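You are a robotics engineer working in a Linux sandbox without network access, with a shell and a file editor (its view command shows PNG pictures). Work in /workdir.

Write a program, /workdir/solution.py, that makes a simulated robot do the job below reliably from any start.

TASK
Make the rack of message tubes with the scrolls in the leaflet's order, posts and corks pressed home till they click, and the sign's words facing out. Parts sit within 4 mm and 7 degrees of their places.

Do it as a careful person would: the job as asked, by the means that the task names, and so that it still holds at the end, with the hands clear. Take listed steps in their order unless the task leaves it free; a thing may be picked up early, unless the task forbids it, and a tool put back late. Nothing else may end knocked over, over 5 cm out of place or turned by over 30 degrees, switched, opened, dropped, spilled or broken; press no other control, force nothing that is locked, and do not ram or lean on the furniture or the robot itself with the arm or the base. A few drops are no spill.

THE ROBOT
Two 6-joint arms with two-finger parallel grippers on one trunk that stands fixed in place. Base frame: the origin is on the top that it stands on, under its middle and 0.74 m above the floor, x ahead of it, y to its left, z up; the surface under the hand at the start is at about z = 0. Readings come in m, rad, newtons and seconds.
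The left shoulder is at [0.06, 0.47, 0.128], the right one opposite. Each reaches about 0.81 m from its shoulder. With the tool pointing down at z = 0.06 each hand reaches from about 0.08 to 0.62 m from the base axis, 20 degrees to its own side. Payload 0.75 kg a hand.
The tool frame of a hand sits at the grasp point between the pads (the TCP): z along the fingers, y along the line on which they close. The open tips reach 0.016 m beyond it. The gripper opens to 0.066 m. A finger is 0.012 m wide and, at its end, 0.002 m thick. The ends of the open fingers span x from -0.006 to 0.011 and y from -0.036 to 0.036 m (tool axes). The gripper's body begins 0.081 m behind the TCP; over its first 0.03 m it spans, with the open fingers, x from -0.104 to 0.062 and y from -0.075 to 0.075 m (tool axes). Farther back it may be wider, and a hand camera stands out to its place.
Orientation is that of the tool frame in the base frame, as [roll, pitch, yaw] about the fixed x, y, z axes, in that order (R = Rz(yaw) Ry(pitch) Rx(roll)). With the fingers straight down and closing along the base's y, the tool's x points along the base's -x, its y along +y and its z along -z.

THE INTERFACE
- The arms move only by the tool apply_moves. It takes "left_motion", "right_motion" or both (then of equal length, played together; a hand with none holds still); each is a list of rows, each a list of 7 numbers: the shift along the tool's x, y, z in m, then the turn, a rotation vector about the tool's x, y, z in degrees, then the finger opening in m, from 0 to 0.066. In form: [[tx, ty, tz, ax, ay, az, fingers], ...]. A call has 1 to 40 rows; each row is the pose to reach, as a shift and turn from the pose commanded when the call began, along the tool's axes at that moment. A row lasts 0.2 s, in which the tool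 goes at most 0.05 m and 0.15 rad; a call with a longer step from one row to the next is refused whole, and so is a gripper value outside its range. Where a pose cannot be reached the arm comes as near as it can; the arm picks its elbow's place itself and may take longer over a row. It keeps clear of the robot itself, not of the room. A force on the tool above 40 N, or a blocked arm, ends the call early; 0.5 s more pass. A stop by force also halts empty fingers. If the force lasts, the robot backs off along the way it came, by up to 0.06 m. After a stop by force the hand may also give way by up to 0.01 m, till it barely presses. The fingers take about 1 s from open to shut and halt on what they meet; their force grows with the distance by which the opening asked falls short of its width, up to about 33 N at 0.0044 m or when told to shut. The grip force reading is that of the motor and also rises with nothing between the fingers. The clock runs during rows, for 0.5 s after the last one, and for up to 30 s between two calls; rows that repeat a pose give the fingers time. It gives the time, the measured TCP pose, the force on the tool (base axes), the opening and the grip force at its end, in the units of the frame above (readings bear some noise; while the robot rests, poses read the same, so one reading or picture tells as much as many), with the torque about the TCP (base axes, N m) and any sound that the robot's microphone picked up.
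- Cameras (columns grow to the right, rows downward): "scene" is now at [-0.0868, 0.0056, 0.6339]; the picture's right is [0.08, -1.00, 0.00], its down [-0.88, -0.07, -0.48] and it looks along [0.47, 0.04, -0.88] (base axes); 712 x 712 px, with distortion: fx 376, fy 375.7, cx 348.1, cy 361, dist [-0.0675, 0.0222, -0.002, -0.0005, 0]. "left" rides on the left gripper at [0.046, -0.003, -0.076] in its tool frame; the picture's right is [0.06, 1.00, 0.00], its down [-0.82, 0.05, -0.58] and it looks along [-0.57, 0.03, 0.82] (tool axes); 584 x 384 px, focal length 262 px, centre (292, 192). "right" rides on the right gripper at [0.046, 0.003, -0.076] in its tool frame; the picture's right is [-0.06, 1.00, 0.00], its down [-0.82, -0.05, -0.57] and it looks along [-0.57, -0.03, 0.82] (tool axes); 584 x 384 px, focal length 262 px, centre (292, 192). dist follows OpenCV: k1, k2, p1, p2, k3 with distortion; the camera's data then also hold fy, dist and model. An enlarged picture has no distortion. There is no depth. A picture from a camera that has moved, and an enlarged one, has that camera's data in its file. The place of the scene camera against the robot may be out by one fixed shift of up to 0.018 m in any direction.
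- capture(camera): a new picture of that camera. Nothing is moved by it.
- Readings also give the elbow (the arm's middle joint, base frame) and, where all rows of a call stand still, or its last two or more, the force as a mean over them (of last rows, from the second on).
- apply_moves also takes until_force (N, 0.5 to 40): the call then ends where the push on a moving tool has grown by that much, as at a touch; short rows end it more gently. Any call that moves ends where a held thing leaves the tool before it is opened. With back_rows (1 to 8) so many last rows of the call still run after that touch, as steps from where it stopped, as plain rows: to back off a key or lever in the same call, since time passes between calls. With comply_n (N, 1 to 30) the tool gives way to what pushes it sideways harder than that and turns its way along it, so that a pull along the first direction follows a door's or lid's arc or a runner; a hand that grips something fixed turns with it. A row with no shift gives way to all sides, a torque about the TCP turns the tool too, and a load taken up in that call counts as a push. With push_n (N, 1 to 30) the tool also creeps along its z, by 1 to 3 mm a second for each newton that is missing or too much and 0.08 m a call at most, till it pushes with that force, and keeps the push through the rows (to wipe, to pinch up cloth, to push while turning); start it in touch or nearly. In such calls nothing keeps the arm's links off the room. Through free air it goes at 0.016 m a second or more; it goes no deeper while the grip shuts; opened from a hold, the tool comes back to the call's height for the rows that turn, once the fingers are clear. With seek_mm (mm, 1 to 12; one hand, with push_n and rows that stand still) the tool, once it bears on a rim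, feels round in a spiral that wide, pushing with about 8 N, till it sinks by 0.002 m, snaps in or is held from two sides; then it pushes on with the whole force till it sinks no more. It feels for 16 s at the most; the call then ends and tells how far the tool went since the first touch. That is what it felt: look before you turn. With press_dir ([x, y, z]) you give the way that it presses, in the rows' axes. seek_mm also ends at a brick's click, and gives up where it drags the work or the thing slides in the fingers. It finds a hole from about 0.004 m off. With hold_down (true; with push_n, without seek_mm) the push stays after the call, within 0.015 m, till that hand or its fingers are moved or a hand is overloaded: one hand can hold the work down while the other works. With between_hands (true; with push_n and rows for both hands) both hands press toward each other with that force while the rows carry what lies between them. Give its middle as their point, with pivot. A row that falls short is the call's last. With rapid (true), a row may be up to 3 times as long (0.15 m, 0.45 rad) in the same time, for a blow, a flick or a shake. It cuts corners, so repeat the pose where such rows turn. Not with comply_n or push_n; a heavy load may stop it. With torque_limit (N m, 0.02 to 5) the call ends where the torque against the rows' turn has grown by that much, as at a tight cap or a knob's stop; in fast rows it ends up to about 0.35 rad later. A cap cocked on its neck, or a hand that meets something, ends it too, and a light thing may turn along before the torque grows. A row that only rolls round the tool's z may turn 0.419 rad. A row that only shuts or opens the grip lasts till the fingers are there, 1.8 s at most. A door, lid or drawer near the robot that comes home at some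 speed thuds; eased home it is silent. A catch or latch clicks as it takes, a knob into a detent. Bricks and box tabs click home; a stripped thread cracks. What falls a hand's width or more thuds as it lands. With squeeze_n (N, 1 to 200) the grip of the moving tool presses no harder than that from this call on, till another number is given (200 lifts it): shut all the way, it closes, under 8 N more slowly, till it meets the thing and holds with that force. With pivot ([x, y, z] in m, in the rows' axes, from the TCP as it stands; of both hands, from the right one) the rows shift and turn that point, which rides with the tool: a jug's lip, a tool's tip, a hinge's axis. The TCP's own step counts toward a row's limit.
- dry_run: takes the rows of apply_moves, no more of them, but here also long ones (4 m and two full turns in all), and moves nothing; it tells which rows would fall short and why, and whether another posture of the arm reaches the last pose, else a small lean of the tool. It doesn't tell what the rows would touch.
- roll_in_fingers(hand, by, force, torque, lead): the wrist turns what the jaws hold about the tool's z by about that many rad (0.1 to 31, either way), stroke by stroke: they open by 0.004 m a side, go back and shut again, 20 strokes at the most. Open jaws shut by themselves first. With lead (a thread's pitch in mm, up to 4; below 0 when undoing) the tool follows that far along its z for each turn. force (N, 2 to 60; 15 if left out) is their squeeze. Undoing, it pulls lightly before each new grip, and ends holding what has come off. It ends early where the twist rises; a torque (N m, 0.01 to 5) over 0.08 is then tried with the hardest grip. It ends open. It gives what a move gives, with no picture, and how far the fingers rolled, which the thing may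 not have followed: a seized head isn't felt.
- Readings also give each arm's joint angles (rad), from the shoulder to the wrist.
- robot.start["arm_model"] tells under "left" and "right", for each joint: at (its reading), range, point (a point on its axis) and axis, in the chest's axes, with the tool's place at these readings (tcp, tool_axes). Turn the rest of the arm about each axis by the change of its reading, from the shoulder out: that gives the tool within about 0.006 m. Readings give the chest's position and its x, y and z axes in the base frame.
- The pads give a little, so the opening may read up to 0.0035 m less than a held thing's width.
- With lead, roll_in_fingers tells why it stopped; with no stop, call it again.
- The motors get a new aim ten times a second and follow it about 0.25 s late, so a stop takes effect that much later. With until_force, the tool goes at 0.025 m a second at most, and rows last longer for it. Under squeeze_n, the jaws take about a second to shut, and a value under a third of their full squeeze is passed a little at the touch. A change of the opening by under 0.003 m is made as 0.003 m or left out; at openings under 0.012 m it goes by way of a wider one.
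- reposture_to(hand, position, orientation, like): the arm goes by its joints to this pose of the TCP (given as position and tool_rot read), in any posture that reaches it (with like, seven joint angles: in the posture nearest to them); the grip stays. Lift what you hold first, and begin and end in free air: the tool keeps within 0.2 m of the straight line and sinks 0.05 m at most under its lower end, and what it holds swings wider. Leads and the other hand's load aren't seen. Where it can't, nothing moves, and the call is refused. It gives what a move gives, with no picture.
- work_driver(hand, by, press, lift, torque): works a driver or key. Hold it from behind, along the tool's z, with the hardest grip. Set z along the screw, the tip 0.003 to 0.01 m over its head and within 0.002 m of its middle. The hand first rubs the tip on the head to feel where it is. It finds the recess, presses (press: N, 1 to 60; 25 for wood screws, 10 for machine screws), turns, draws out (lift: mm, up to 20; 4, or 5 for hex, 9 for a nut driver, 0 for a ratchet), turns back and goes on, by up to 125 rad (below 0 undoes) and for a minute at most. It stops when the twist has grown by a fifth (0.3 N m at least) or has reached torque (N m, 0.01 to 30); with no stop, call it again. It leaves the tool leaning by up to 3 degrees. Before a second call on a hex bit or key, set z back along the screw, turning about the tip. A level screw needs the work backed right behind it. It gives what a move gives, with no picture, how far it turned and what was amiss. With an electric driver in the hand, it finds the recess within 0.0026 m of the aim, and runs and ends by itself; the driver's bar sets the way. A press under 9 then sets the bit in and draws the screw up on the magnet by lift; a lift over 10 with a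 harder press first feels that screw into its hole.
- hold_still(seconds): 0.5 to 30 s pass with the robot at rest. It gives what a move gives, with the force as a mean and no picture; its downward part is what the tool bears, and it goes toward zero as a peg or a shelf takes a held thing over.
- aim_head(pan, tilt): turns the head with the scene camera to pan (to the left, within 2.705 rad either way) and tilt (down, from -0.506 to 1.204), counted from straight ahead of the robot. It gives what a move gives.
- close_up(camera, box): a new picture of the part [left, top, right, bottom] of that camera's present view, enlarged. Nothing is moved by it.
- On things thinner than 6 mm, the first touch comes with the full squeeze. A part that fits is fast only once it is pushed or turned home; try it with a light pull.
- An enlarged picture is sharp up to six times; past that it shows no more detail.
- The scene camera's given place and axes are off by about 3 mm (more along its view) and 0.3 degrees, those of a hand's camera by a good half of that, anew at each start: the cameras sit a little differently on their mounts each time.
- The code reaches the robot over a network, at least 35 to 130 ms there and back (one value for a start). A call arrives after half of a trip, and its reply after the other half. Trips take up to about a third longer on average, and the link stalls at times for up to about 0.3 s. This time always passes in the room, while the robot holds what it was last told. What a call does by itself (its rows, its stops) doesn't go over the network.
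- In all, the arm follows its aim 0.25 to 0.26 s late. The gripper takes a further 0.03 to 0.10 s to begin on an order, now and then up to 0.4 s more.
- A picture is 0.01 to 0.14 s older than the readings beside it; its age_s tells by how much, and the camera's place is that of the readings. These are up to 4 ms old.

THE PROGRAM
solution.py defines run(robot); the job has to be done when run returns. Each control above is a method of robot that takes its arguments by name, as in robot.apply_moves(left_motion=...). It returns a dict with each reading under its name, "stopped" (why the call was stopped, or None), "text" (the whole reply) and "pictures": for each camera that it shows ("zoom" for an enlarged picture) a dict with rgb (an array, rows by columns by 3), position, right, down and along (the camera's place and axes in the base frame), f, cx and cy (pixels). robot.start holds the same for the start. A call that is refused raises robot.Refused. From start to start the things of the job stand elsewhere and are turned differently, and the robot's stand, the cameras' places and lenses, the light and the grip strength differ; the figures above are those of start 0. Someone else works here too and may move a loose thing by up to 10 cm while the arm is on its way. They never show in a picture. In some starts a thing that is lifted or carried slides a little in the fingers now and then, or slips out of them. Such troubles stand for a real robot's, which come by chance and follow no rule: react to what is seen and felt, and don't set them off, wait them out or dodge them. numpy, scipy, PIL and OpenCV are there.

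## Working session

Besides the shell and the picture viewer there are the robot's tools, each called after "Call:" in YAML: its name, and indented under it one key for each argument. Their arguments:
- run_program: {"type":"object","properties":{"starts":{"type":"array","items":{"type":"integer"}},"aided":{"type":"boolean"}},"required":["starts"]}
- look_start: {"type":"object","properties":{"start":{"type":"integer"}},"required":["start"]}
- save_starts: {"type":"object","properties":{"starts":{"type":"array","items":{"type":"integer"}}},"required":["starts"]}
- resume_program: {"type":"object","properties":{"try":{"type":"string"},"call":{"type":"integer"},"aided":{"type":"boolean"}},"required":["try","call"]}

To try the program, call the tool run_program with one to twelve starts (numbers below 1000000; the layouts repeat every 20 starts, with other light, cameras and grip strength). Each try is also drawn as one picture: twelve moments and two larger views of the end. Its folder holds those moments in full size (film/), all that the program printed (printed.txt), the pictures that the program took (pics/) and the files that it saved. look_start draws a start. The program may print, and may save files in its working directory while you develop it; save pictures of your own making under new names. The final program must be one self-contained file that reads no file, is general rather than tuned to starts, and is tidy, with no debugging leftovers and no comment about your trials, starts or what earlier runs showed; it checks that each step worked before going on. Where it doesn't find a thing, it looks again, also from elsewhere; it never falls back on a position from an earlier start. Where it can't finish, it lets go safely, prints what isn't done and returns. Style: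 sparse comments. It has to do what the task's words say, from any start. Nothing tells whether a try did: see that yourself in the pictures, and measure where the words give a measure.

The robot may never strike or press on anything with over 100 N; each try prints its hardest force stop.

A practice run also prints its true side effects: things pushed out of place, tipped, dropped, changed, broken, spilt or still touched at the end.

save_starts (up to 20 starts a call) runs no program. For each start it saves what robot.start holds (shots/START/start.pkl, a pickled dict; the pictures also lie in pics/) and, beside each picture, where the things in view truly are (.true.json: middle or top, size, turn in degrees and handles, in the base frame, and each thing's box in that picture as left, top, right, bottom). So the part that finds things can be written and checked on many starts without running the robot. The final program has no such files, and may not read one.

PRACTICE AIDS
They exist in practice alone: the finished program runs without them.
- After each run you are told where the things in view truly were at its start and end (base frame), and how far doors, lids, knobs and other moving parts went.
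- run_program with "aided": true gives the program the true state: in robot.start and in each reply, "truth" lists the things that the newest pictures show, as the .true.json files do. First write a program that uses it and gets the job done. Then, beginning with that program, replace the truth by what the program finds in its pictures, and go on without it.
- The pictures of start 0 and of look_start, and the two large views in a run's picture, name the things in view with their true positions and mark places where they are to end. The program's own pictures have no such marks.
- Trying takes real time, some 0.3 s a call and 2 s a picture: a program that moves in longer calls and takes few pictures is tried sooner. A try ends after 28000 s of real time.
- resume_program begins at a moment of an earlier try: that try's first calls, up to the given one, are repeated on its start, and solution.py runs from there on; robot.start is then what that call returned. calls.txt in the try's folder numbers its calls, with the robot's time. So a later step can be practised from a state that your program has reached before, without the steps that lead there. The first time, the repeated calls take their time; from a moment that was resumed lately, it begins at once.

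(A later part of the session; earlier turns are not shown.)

```bash
cd /workdir && ls && ls dev && cat dev/resume.txt; wc -l src/*.py
```

```text
build.py
dev
mont.py
pics
runs
shots
solution.py
src
src_bak_019
src_bak_021
src_bak_024
src_bak_027
src_old
start0
tab.py
v
__pycache__
c1.py
c2.py
c3.py
c4.py
cache.py
col.py
core.py
corkcases.pkl
devtail.py
ed.py
fin.py
hand.py
handposes.pkl
io_.py
kin.py
lib.py
logwrap.py
looks.pkl
looptail.py
looptail2.py
mosaics.pkl
mouth.pkl
pics.py
pk.py
pushtail.py
rd.py
resume.old
resume.txt
rt.py
rt2.py
see.py
sg.py
sg2.py
signtail.py
site1.pkl
sol024.py
sol027.py
sol035.py
sol037.py
sol041.py
sol042.py
sol_keep.py
st.py
summ.py
t1.py
t10.py
t11.py
t12.py
t2.py
t3.py
t4.py
t5.py
t5b.py
t6.py
t7.py
t8.py
t9.py
tr.py
u1.py
u10.py
u11.py
u2.py
u3.py
u4.py
u5.py
u6.py
u7.py
u8.py
u9.py
w1.py
w10.py
w11.py
w12.py
w13.py
w14.py
w15.py
w2.py
w3.py
w4.py
w5.py
w6.py
w7.py
w8.py
w9.py
x1.py
x2.py
x3.py
x4.py
x5.py
x6.py
y1.py
y2.py
y3.py
y4.py
y5.py
y6.py
z1.py
z2.py
z3.py
z4.py
/workdir/runs/035_start71/state20_630.pkl
/workdir/runs/037_start61/state20_640.pkl
/workdir/runs/037_start65/state20_795.pkl
/workdir/runs/038_start67/state20_630.pkl
/workdir/runs/038_start81/state20_596.pkl
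  120 src/a_geometry.py
  169 src/b_things.py
  220 src/c_view.py
  333 src/d_find.py
  275 src/e_arm.py
  174 src/f_plan.py
  231 src/g_site.py
  199 src/h_hands.py
  362 src/i_job.py
 2083 total
```

```bash
cd /workdir && cat src/h_hands.py
```

```text
# ---------------------------------------------------------------- handling

SQUEEZE = {'post': 200, 'tube': 22, 'cork': 200, 'scroll': 10, 'plate': 200, 'sign': 200}


def rise(site, arm):
    """Lifts the hand straight up till it clears the parts."""
    hover = site.space(arm.held).hover(arm.pose, lowest(arm.held) if arm.held else 1.0)
    steps = lifted(arm.pose, np.linspace(0.01, hover[2, 3] - arm.pose[2, 3], 12))
    within = arm.joints_for(steps)[:, 2] > 0.4
    arm.line(steps[max(within.sum() - 1, 0)])


def come_over(site, arm, tool):
    low = lowest(arm.held, tool @ arm.held.seat) if arm.held else 1.0
    joints = arm.joints_for(site.space(arm.held).hover(tool, low))
    site.travel(arm, joints + lead(joints, -0.5 * SHOULDER))


def tool_for(site, arm, thing, pose, hold, care=1.0):
    cost, tools = site.space(thing).rate([arm], thing, pose, hold[None], care)
    if not np.isfinite(cost).all():
        raise NoRoom('no room for the %s hand with the %s' % (arm.side, thing.kind))
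    return tools[0, 0]


def alike(kind, pose, near):
    """Of the poses that look like this one, the one turned most like the near one."""
    R = near[:3, :3].T @ pose[:3, :3]
    spin = np.arctan2(R[0, 1] - R[1, 0], R[0, 0] + R[1, 1])
    return pose @ frame(R=turn(2, spin if kind in ROUND else np.pi * round(spin / np.pi)))


def see_hold(site, arm, *also):
    """Measures how the thing sits in the fingers, as it may have slid; gives the views."""
    thing = arm.held
    views = site.watch(thing, *also)
    open_views = [views[0].unmasked()] + views[1:]
    pads = arm.pose @ frame([PAD_X, 0, GRIP_POINT[thing.kind][1]])
    best = refit(thing, open_views, [], prior_about(thing, pads, [0.001, 0.0015, 0.001], [0.01, 0.015, 0.01]), 0.004)
    firm = pose = thing.pose

    def slide(fitting):
        return fitting(thing, open_views, [], prior_about(thing, pads, [0.005, 0.001, 0.005], [0.015, 0.15, 0.015]), 0.012)

    for pitch in (0, -0.4, 0.4, -0.8, 0.8):
        thing.pose = pads @ frame(R=turn(1, pitch)) @ inv(pads) @ firm
        slid = slide(refit)
        if slid > best + (0.1 if pitch else 0.06):
            best, pose = slid, thing.pose
        if best > enough(thing, 0.55):
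            break
    thing.pose = pose
    if thing.kind in UNLIKE_ENDS and slide(refit_ends) and thing.pose[:3, 2] @ pose[:3, 2] < 0:
        raise NoRoom('the %s is held the wrong way round' % thing.kind)
    thing.pose = pose
    return views


def see_thing(site, arm, thing):
    """A close look at a thing that is to be gripped; it may turn out to rest in another way."""
    views = site.watch(thing) if thing.kind in ROUND and not thing.bearer else [arm.look(site.things)]
    if thing.bearer:
        prior = prior_about(thing, thing.pose, [0.002, 0.002, 0.001], [0.06, 0.06, 0.01])
        borne_out = refit(thing, views, site.things, prior, 0.007)
    else:
        borne_out = refit_ends(thing, views[:1], site.things, rest_prior(thing), 0.007)
    if len(views) > 1 and borne_out < enough(thing, 0.6):
        others = [t for t in site.things + site.stands if t is not thing]
        for rival in find(views, thing.kind, 1, thing.middle[:2] + [[-0.025], [0.025]], others, thing.hue):
            if rival.edge > max(enough(thing, 0.5), support(thing, views, others) + 0.08):
                thing.pose, borne_out = rival.pose, rival.edge
    if borne_out < enough(thing, 0.5 if thing.doubtful else 0.4):
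        if thing.bearer is not site.base:
            site.forget(thing)
        raise Setback('the %s is not where it was' % thing.kind)
    thing.doubtful = False


def pick(site, arm, thing, hold):
    """Takes hold of the thing, unless a close look calls for another plan."""
    about = np.array([PAD_X, 0, GRIP_POINT[thing.kind][1]])
    tool = tool_for(site, arm, thing, thing.pose, hold)
    top, expected = carry(thing.pose, thing.corners())[:, 2].max(), thing.pose
    arm.opening = OPENING[thing.kind]
    come_over(site, arm, tool)
    arm.line(lifted(tool, top + 0.035 - tool[2, 3]))
    if thing.bearer is not site.base:
        see_thing(site, arm, thing)
    if expected[:3, 2] @ thing.pose[:3, 2] < 0.9 or norm(expected[:3, 3] - thing.at()) > 0.015:
        raise NoRoom('the %s lies otherwise than it seemed' % thing.kind)
    tool = tool_for(site, arm, thing, thing.pose, hold)
    arm.line(lifted(tool, top + 0.024 - tool[2, 3]))
    arm.line(lifted(tool, 0.002), 0.008)
    if arm.sink(tool, about) > 0.003:
        raise Setback('the fingers met something above the %s' % thing.kind)
    arm.grip(0, squeeze_n=SQUEEZE[thing.kind])
    if not -0.0045 < arm.width - 2 * thing.radius < 0.002:
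        raise Setback('the fingers missed the %s' % thing.kind)
    arm.held = thing
    thing.rest_on(arm, tool @ hold)
    up_to_pads = frame(UP * carry(inv(hold), about[None])[0])
    grip = thing.seat @ up_to_pads
    pitch = Rotation.from_matrix(grip[:3, :3] @ hold[:3, :3].T).as_rotvec()[1]
    thing.seat = frame(grip[:3, 3] * [1, 0, 1], turn(1, pitch) @ hold[:3, :3]) @ inv(up_to_pads)


def bring(site, arm, pose, gap, care=1.0, also=()):
    """Carries the held thing to the gap above the pose; gives two views of it there."""
    thing = arm.held
    tool = tool_for(site, arm, thing, pose, thing.seat, care)
    if norm(arm.error(tool, thing.seat[:3, 3]) * [1, 1, 0, 0.05, 0.05, 0.05]) > 0.012:
        if lowest(thing) < site.space(thing).clear - 0.01:
            rise(site, arm)
        come_over(site, arm, tool)
    elif lowest(thing) < lowest(thing, pose) + gap - 0.008:
        arm.line(lifted(arm.pose, lowest(thing, pose) + gap - lowest(thing)))
    arm.line(lifted(tool, gap))
    return see_hold(site, arm, *also)


def holding(arm, pose):
    """The tool pose, near the present one, that has the held thing at the pose."""
    return alike(arm.held.kind, pose, arm.held.pose) @ inv(arm.held.seat)


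def let_go(site, arm, bearer, pose):
    thing, arm.held = arm.held, None
    thing.rest_on(bearer, pose)
    arm.relax()
    arm.grip(OPENING[thing.kind])
    rise(site, arm)


def put_down(site, arm, pose):
    thing = arm.held
    bring(site, arm, pose, 0.022)
    tool, about = holding(arm, pose), thing.seat[:3, 3]
    arm.line(lifted(tool, 0.003), 0.008)
    arm.sink(lifted(tool, -0.004), about, 2.0)
    let_go(site, arm, None, frame([*(thing.at()[:2] - pose[:2, 3]), 0]) @ pose)


def move(site, things, goal, care=1.0, regrip=False):
    """Gets one of the things into a hand that can take it to the goal, putting it down on the way where needed.

    With no goal it is stood at a free spot. Gives the hand, or None where there is no way.
    """
    for _ in range(8):
        _, thing, arm, hold, pose = plan(site, things, goal, care, regrip and things[0].bearer in site.arms)
        if thing is None:
            return None
        try:
            if not arm.held:
                pick(site, arm, thing, hold)
                rise(site, arm)
            things, regrip = [thing], False
            if pose is not goal:
                put_down(site, arm, pose)
            if pose is goal or goal is None and thing.standing:
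                return arm
        except NoRoom:
            rise(site, arm)
    return None


def fetch(site, kind, hue, goal, care):
    """Gets such a part into a hand, after taking away its neighbours if they hem it in."""
    for _ in range(4):
        things = ([arm.held for arm in site.arms if arm.held]
                  or [t for t in site.loose(kind, hue) if norm(t.middle[:2] - goal[:2, 3]) < 0.025] or site.loose(kind, hue))
        if not things:
            raise Setback('no %s is to be seen' % kind)
        arm = things[0].kind == kind and move(site, things, goal, care, site.attempt > 1)
        if arm:
            return arm
        busy = [arm for arm in site.arms if arm.held]
        if busy:
            set_aside(site, busy[0])
        elif not things[0].bearer:
            if kind == 'scroll':
                things[0].pose = things[0].pose @ FLIPS[kind]
            near = [t for t in site.things if t.kind in ROUND and not t.bearer and t is not things[0]]
            near = sorted((norm(t.middle - things[0].middle), i, t) for i, t in enumerate(near))
            any(move(site, [t], None) for distance, _, t in near if distance < 0.1)
    raise Setback("the %s can't be gripped as it is needed" % kind)


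def set_aside(site, arm):
    """Puts what the hand holds on a free spot, turned as it is."""
    thing = arm.held
    for spot, _ in site.space(thing).spots(12):
        try:
            return put_down(site, arm, frame(spot - [*thing.middle[:2], lowest(thing)]) @ thing.pose)
        except NoRoom:
            continue
    raise Setback('there is no place to put the %s down' % thing.kind)
```

```bash
cd /workdir && cat src/i_job.py
```

```text
# ---------------------------------------------------------------- the steps

SCROLL_DEPTH, SIGN_LEAN, SIGN_SKEW = 0.042, 9 * DEG, 5 * DEG
# How much it matters that the hand is upright.
CARE = {'post': 5, 'plate': 3, 'tube': 2, 'scroll': 1, 'cork': 5, 'sign': 3}
# A part that is off by more than this is gripped anew.
AMISS = {'post': 0.007, 'plate': 0.004, 'tube': 0.004, 'scroll': 0.004, 'cork': 0.007, 'sign': 0.003}


def leaning(pose, angle, height=0.0):
    """The pose tipped toward the robot, about its point at that height."""
    return pose @ frame(UP * height, turn(1, -angle)) @ frame(-UP * height)


def cornered(place, side, depth=0.0, slide=0.004, skew=SIGN_SKEW):
    """The leaning sign, skewed so that the corner on one side is lowest: at that depth, and that far from the slot's end."""
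    corner = frame([0, side * SOLIDS['sign'][0][0][1], 0])
    skewed = frame([0, -side * slide, 0], turn(0, -side * skew))
    return leaning(lifted(place, SLOT_DEPTH - depth), SIGN_LEAN) @ corner @ skewed @ inv(corner)


def approach(site, kind, y):
    """The last pose in which such a part is held."""
    if kind == 'scroll':
        return lifted(site.place('tube', y), 0.085 - SCROLL_DEPTH)
    if kind == 'sign':
        return cornered(site.place('sign'), -1)
    return site.place(kind, y)


def see_rack(site, views):
    base = site.base
    base.pose = levelled(base.pose, MAT_TOP)
    if (refit(base, views, site.things, weights([0.003, 0.003, 0.0004], [0.002, 0.002, 0.015]), 0.005) < 0.45
            and refit(base, views, site.things, weights([0.01, 0.01, 0.0004], [0.002, 0.002, 0.06]), 0.016) < 0.37):
        raise Setback('the base is not where it was')


def see_tube(site, views, y):
    """The pose of the mouth of the tube in that pocket; tubes lean a little."""
    tube = site.mounted('tube', y)
    tube.pose = site.place('tube', y)
    pivot = tube.pose @ frame([0, 0, 0.027])
    refit(tube, views, site.things, prior_about(tube, pivot, [0.0008, 0.0008, 0.0006], [0.025, 0.025, 0.01]), 0.004)
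    return tube.pose @ frame([0, 0, tube.length])


def offer(site, arm, pose, gap):
    """Holds the part over its place, and measures both it and the rack."""
    views = bring(site, arm, pose, gap, CARE[arm.held.kind], [site.base])
    see_rack(site, views)
    return views


def spiral(spread, looks, pecks):
    """For each look, the shifts at which to feel for an opening."""
    k = np.arange(looks * pecks)
    return (spread * np.sqrt(k) * [np.cos(2.4 * k), np.sin(2.4 * k)]).T.reshape(looks, pecks, 2)


def enter(arm, mouth, depth, shifts, run_up=True):
    """Pecks about the pose at which the held thing meets its opening, till it goes in by that depth."""
    foot = arm.held.seat
    mouth = alike(arm.held.kind, mouth, arm.held.pose)
    bias = np.zeros(6)
    # Pecks that stop short of the opening show where the joints come to rest.
    for gain in (0.7, 0.4) if run_up else ():
        arm.peck(lifted(nudged(mouth, -bias), 0.004) @ inv(foot), run_up)
        bias += gain * offset(arm.held.pose, mouth) * [1, 1, 0, 0, 0, 1]
    for k, shift in enumerate(np.pad(shifts, ((0, 0), (0, 4)))):
        arm.peck(lifted(nudged(mouth, shift - bias), -0.003) @ inv(foot), run_up)
        short = arm.sink(lifted(mouth, -depth) @ inv(foot), foot[:3, 3], 3.0)
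        if short < 0.0015:
            return True
        if short > depth + 0.005:
            break
        bias += 0.25 * (offset(arm.held.pose, mouth) - shift) * [1, 1, 0, 0, 0, 1]
    return False


def press(arm, about, track, forces, floor=0.0):
    """Pushes down ever harder, till the part clicks or the point that pushes has slipped under the floor."""
    for force in forces:
        if arm.robot.clicked or (arm.pose @ np.r_[about, 1])[2] < floor:
            break
        try:
            arm.bear(force, about, track)
        except Setback:
            if arm.lost:
                raise


def tamp(site, thing, y):
    """Presses on the part's top with shut fingers."""
    pokes = pokes_for(thing.kind)
    cost, tools = site.space(thing).rate(site.arms, thing, thing.pose, pokes, 8)
    if not np.isfinite(cost).any():
        raise Setback('no room to press the %s' % thing.kind)
    a, h = np.unravel_index(cost.argmin(), cost.shape)
    arm, tool, tip = site.arms[a], tools[a, h], carry(pokes[h], thing.length * UP[None])[0]
    arm.opening = OPENING[thing.kind]
    come_over(site, arm, tool)
    arm.line(lifted(tool, 0.02))
    before = thing.at(z=thing.length)
    see_thing(site, arm, thing)
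    tool = frame(thing.at(z=thing.length) - before) @ tool
    arm.grip(0.001)
    arm.peck(lifted(tool, 0.001))
    arm.sink(lifted(tool, -0.010), tip, 2.0)
    if abs(arm.error(tool, tip)[2]) < 0.008:
        press(arm, tip, arm.pose, (8, 13, 16, 19, 22, 26), site.place(thing.kind, y)[2, 3] + thing.length - 0.005)
    arm.relax()
    rise(site, arm)
    arm.grip(OPENING[thing.kind])


def snap_in(site, arm, mouth, shifts, forces):
    """Sets a post or cork on its opening and presses on it; false where it didn't find the opening."""
    site.robot.heard = ''
    try:
        if enter(arm, mouth, 0.006, shifts):
            foot, entered = arm.held.seat[:3, 3], arm.pose
            press(arm, foot, holding(arm, mouth), forces)
            # The wrist yields sideways under the push; left so, it would drag the base along.
            arm.line(lifted(entered, -arm.error(entered, foot)[2]))
        elif not site.robot.clicked:
            return False
    except Setback:
        if not site.robot.clicked:
            raise
    let_go(site, arm, site.base, mouth @ frame([0, 0, -0.007]))
    return True


def mount_post(site, arm, y):
    for shifts in spiral(0.0004, 7, 2):
        offer(site, arm, site.place('post', y), 0.028)
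        if snap_in(site, arm, lifted(site.place('post', y), 0.010), shifts, (4, 9, 14, 17)):
            return
    raise Setback("the post didn't go over its stud")


def mount_plate(site, arm, y):
    for shifts in spiral(0.0003, 5, 5):
        offer(site, arm, site.place('plate'), 0.022)
        if enter(arm, lifted(site.place('plate'), 0.010), 0.009, shifts):
            return let_go(site, arm, site.base, site.place('plate'))
    raise Setback("the plate didn't go over the pins")


def mount_tube(site, arm, y):
    through = SEAT_HEIGHT['plate'] + 0.006 - TUBE_SEAT
    for shifts in spiral(0.0005, 5, 2):
        offer(site, arm, site.place('tube', y), through + 0.016)
        if enter(arm, lifted(site.place('tube', y), through), 0.006, shifts):
            arm.line(holding(arm, lifted(site.place('tube', y), POCKET_DEPTH + 0.008)), 0.008)
            return seat_tube(site, arm, y)
    raise Setback("the tube didn't go through the plate")


def seat_tube(site, arm, y):
    """Finds the pocket for a tube that is through the plate. It is not drawn back, as it might take the plate along."""
    for shifts in spiral(0.0008, 4, 2):
        if enter(arm, lifted(site.place('tube', y), POCKET_DEPTH), POCKET_DEPTH - 0.001, shifts, run_up=False):
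            break
        arm.relax()
        see_rack(site, see_hold(site, arm, site.base))
    arm.sink(lifted(arm.pose, -0.006), np.zeros(3), 2.0)
    let_go(site, arm, site.base, site.place('tube', y))


def mount_scroll(site, arm, y):
    for shifts in spiral(0.0007, 5, 2):
        mouth = see_tube(site, offer(site, arm, approach(site, 'scroll', y), SCROLL_DEPTH + 0.025), y)
        if enter(arm, mouth, 0.006, shifts):
            deep = holding(arm, mouth @ frame([0, 0, -SCROLL_DEPTH]))
            arm.line(deep, 0.008)
            if abs(arm.error(deep, np.zeros(3))[2]) < 0.006:
                return let_go(site, arm, site.base, site.place('scroll', y))
    raise Setback("the scroll didn't go into its tube")


def mount_cork(site, arm, y):
    for shifts in spiral(0.0004, 5, 3):
        mouth = see_tube(site, offer(site, arm, site.place('cork', y), 0.035), y)
        if snap_in(site, arm, mouth, shifts, (4, 7)):
            return
    raise Setback("the cork didn't go into its tube")


def mount_sign(site, arm, y):
    """The hand fits beside the plate only if it leans, so the sign goes in aslant, and by one corner first."""
    sign = arm.held

    def cost(side):
        return site.space(sign).rate([arm], sign, cornered(site.place('sign'), side), sign.seat[None], CARE['sign'])[0].item()

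    # A miss turns the sign in the fingers, so each peck needs a new look.
    for shifts in spiral(0.0003, 12, 1):
        offer(site, arm, cornered(site.place('sign'), min(-1, 1, key=cost)), 0.018)
        side = min(-1, 1, key=cost)
        if enter(arm, cornered(site.place('sign'), side), SLOT_DEPTH + 0.0005, shifts) and seat_sign(site, arm, side):
            return
    raise Setback("the sign didn't go into its slot")


def seat_sign(site, arm, side):
    """Slides the corner up to the slot's end and lowers the other; then the near finger nudges the sign upright."""
    sign, place = arm.held, site.place('sign')
    place = place @ frame([(inv(place) @ sign.pose)[0, 3] - (inv(place) @ cornered(place, side, 0, 0))[0, 3], 0, 0])
    for way in ((0.0045, -0.0015), (0.005, -0.002, 0)):
        arm.line(holding(arm, cornered(place, side, *way)), 0.002)
    if arm.sink(holding(arm, cornered(place, side, SLOT_DEPTH + 0.0005, 0, 0)), sign.seat[:3, 3], 5.0) > 0.0018:
        return False
    arm.relax()
    arm.grip(OPENING['sign'])
    slack = arm.opening / 2 - sign.radius
    arm.line(holding(arm, leaning(place @ frame([slack - 0.0005, 0, 0.001]), 22 * DEG, 0.0245)), 0.002)
    let_go(site, arm, site.base, site.place('sign'))
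    return True


MOUNT = {'post': mount_post, 'plate': mount_plate, 'tube': mount_tube, 'scroll': mount_scroll, 'cork': mount_cork,
         'sign': mount_sign}
RESEAT = {'tube': seat_tube, 'sign': mount_sign}


def inspect(site, part, y):
    """Whether the part is to be seen at its place, and by how much it stands proud or askew there."""
    views = site.watch(part, site.base)
    see_rack(site, views)
    part.pose = place = site.place(part.kind, y)

    def colour(kind, *axes):
        return views[-1].sample(likeness(views[-1], kind), views[-1].project(carry(place, lattice(*axes))))

    if part.kind == 'sign':
        face = colour('sign', [-0.0025], [-0.036, 0.036], np.arange(-0.01, 0.045, 0.0005)).reshape(2, -1).sum(1) * 0.0005
        part.pose = leaning(place @ frame([0.002, 0, min(np.ptp(face), SLOT_DEPTH) / 2]), SIGN_LEAN)
        return face.min() > 0.012, max(2 * np.ptp(face), *abs(face - (part.length - SLOT_DEPTH + 0.001)))
    play = 0.003 if part.kind == 'scroll' else 0.001
    prior = prior_about(part, place, [play, play, 0.005], [0.05, 0.05, 0.01])
    there = refit(part, views, site.things, prior, 0.008) > enough(part, 0.44)
    if part.kind == 'cork' and views[-1].sees(part.at(z=part.length)):
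        there = colour('wood', *[[-0.005, 0, 0.005]] * 2, [part.length + 0.002]).mean() > 0.25
    return there, part.at()[2] - place[2, 3]


def install(site, kind, y, hue=None):
    """Mounts a part, and works on it till it is seen to be seated or heard to click."""
    for round_ in range(4):
        if not site.mounted(kind, y):
            MOUNT[kind](site, fetch(site, kind, hue, approach(site, kind, y), CARE[kind]), y)
        part, snaps = site.mounted(kind, y), kind in ('post', 'cork')
        if snaps and site.robot.clicked:
            break
        there, proud = inspect(site, part, y)
        if not there or proud > AMISS[kind]:
            withdraw(site)
            there, proud = inspect(site, part, y)
        if not there:
            site.forget(part)
            raise Setback('the %s has left its place' % kind)
        if proud > AMISS[kind]:
            part.rest_on(site.base if kind == 'sign' else None, part.pose)
            _, found, arm, hold, _ = plan(site, [part], approach(site, kind, y))
            if found and kind in RESEAT:
                pick(site, arm, part, hold)
                RESEAT[kind](site, arm, y)
        elif not snaps:
            break
        elif round_ < 3:
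            tamp(site, part, y)
        elif abs(proud) < 0.0015:
            print('no click was heard, but the %s looks seated' % kind)
            break
    else:
        raise Setback("the %s isn't seated" % kind)
    part.pose = site.place(kind, y)
    if kind in ('post', 'plate'):
        site.base.riders.append(part)


def clear_behind(site):
    """Brings forward the parts that the finished rack would put out of reach."""
    if site.attempt > 3:
        return
    for arm in site.arms:
        if arm.held:
            move(site, [arm.held], None) or set_aside(site, arm)
    for thing in site.loose('tube') + site.loose('cork'):
        others = site.loose('tube') + site.loose('cork')
        if site.space(*others, ahead=True).rate(site.arms, thing, thing.pose, holds_for(thing.kind))[0].min() > 3:
            move(site, [thing], None)


def withdraw(site):
    """Takes the hands out of the work, with what they still hold."""
    for arm in site.arms:
        if not arm.parked:
            arm.relax(6)
            if arm.lost:
                site.forget(arm.held)
                arm.held = None
            if not arm.held and arm.opening < arm.width:
                arm.grip(min(WIDE_OPEN, arm.width + 0.008))
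            rise(site, arm)
            site.park(arm)
            arm.reset()


def persist(site, action, *arguments):
    """Tries the action till it works, looking at everything anew after each setback."""
    site.mishaps = []
    for site.attempt in range(6):
        try:
            if site.attempt:
                withdraw(site)
                site.survey()
            return action(site, *arguments)
        except (Setback, ValueError) as why:
            print('setback:', why)
            site.mishaps += [arm.pose for arm in site.arms if not arm.parked]
    raise Trouble('too many setbacks')


def steps(site):
    yield Site.survey,
    yield from ((install, 'post', y) for y in STUDS)
    yield clear_behind,
    yield install, 'plate', 0.0
    yield from ((install, 'tube', y) for y in POCKETS[::-1])
    yield from ((install, 'scroll', y, hue) for y, hue in zip(POCKETS, site.hues))
    yield from ((install, 'cork', y) for y in POCKETS)
    yield install, 'sign', 0.0


def retire(site):
    """Leaves the hands empty and clear of the work."""
    for _ in range(3):
        try:
            withdraw(site)
            for arm in site.arms:
                if arm.held:
                    set_aside(site, arm)
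                    site.park(arm)
            return
        except Setback as why:
            print('setback:', why)


def run(robot):
    site, to_mount = Site(robot), dict(PARTS)
    try:
        site.orient()
        for action, *arguments in steps(site):
            persist(site, action, *arguments)
            if action is install:
                to_mount[arguments[0]] -= 1
    except (Trouble, Setback) as why:
        print('not done: %s; still to mount: %s' % (why, ', '.join('%d x %s' % (n, k) for k, n in to_mount.items() if n)))
    retire(site)
```

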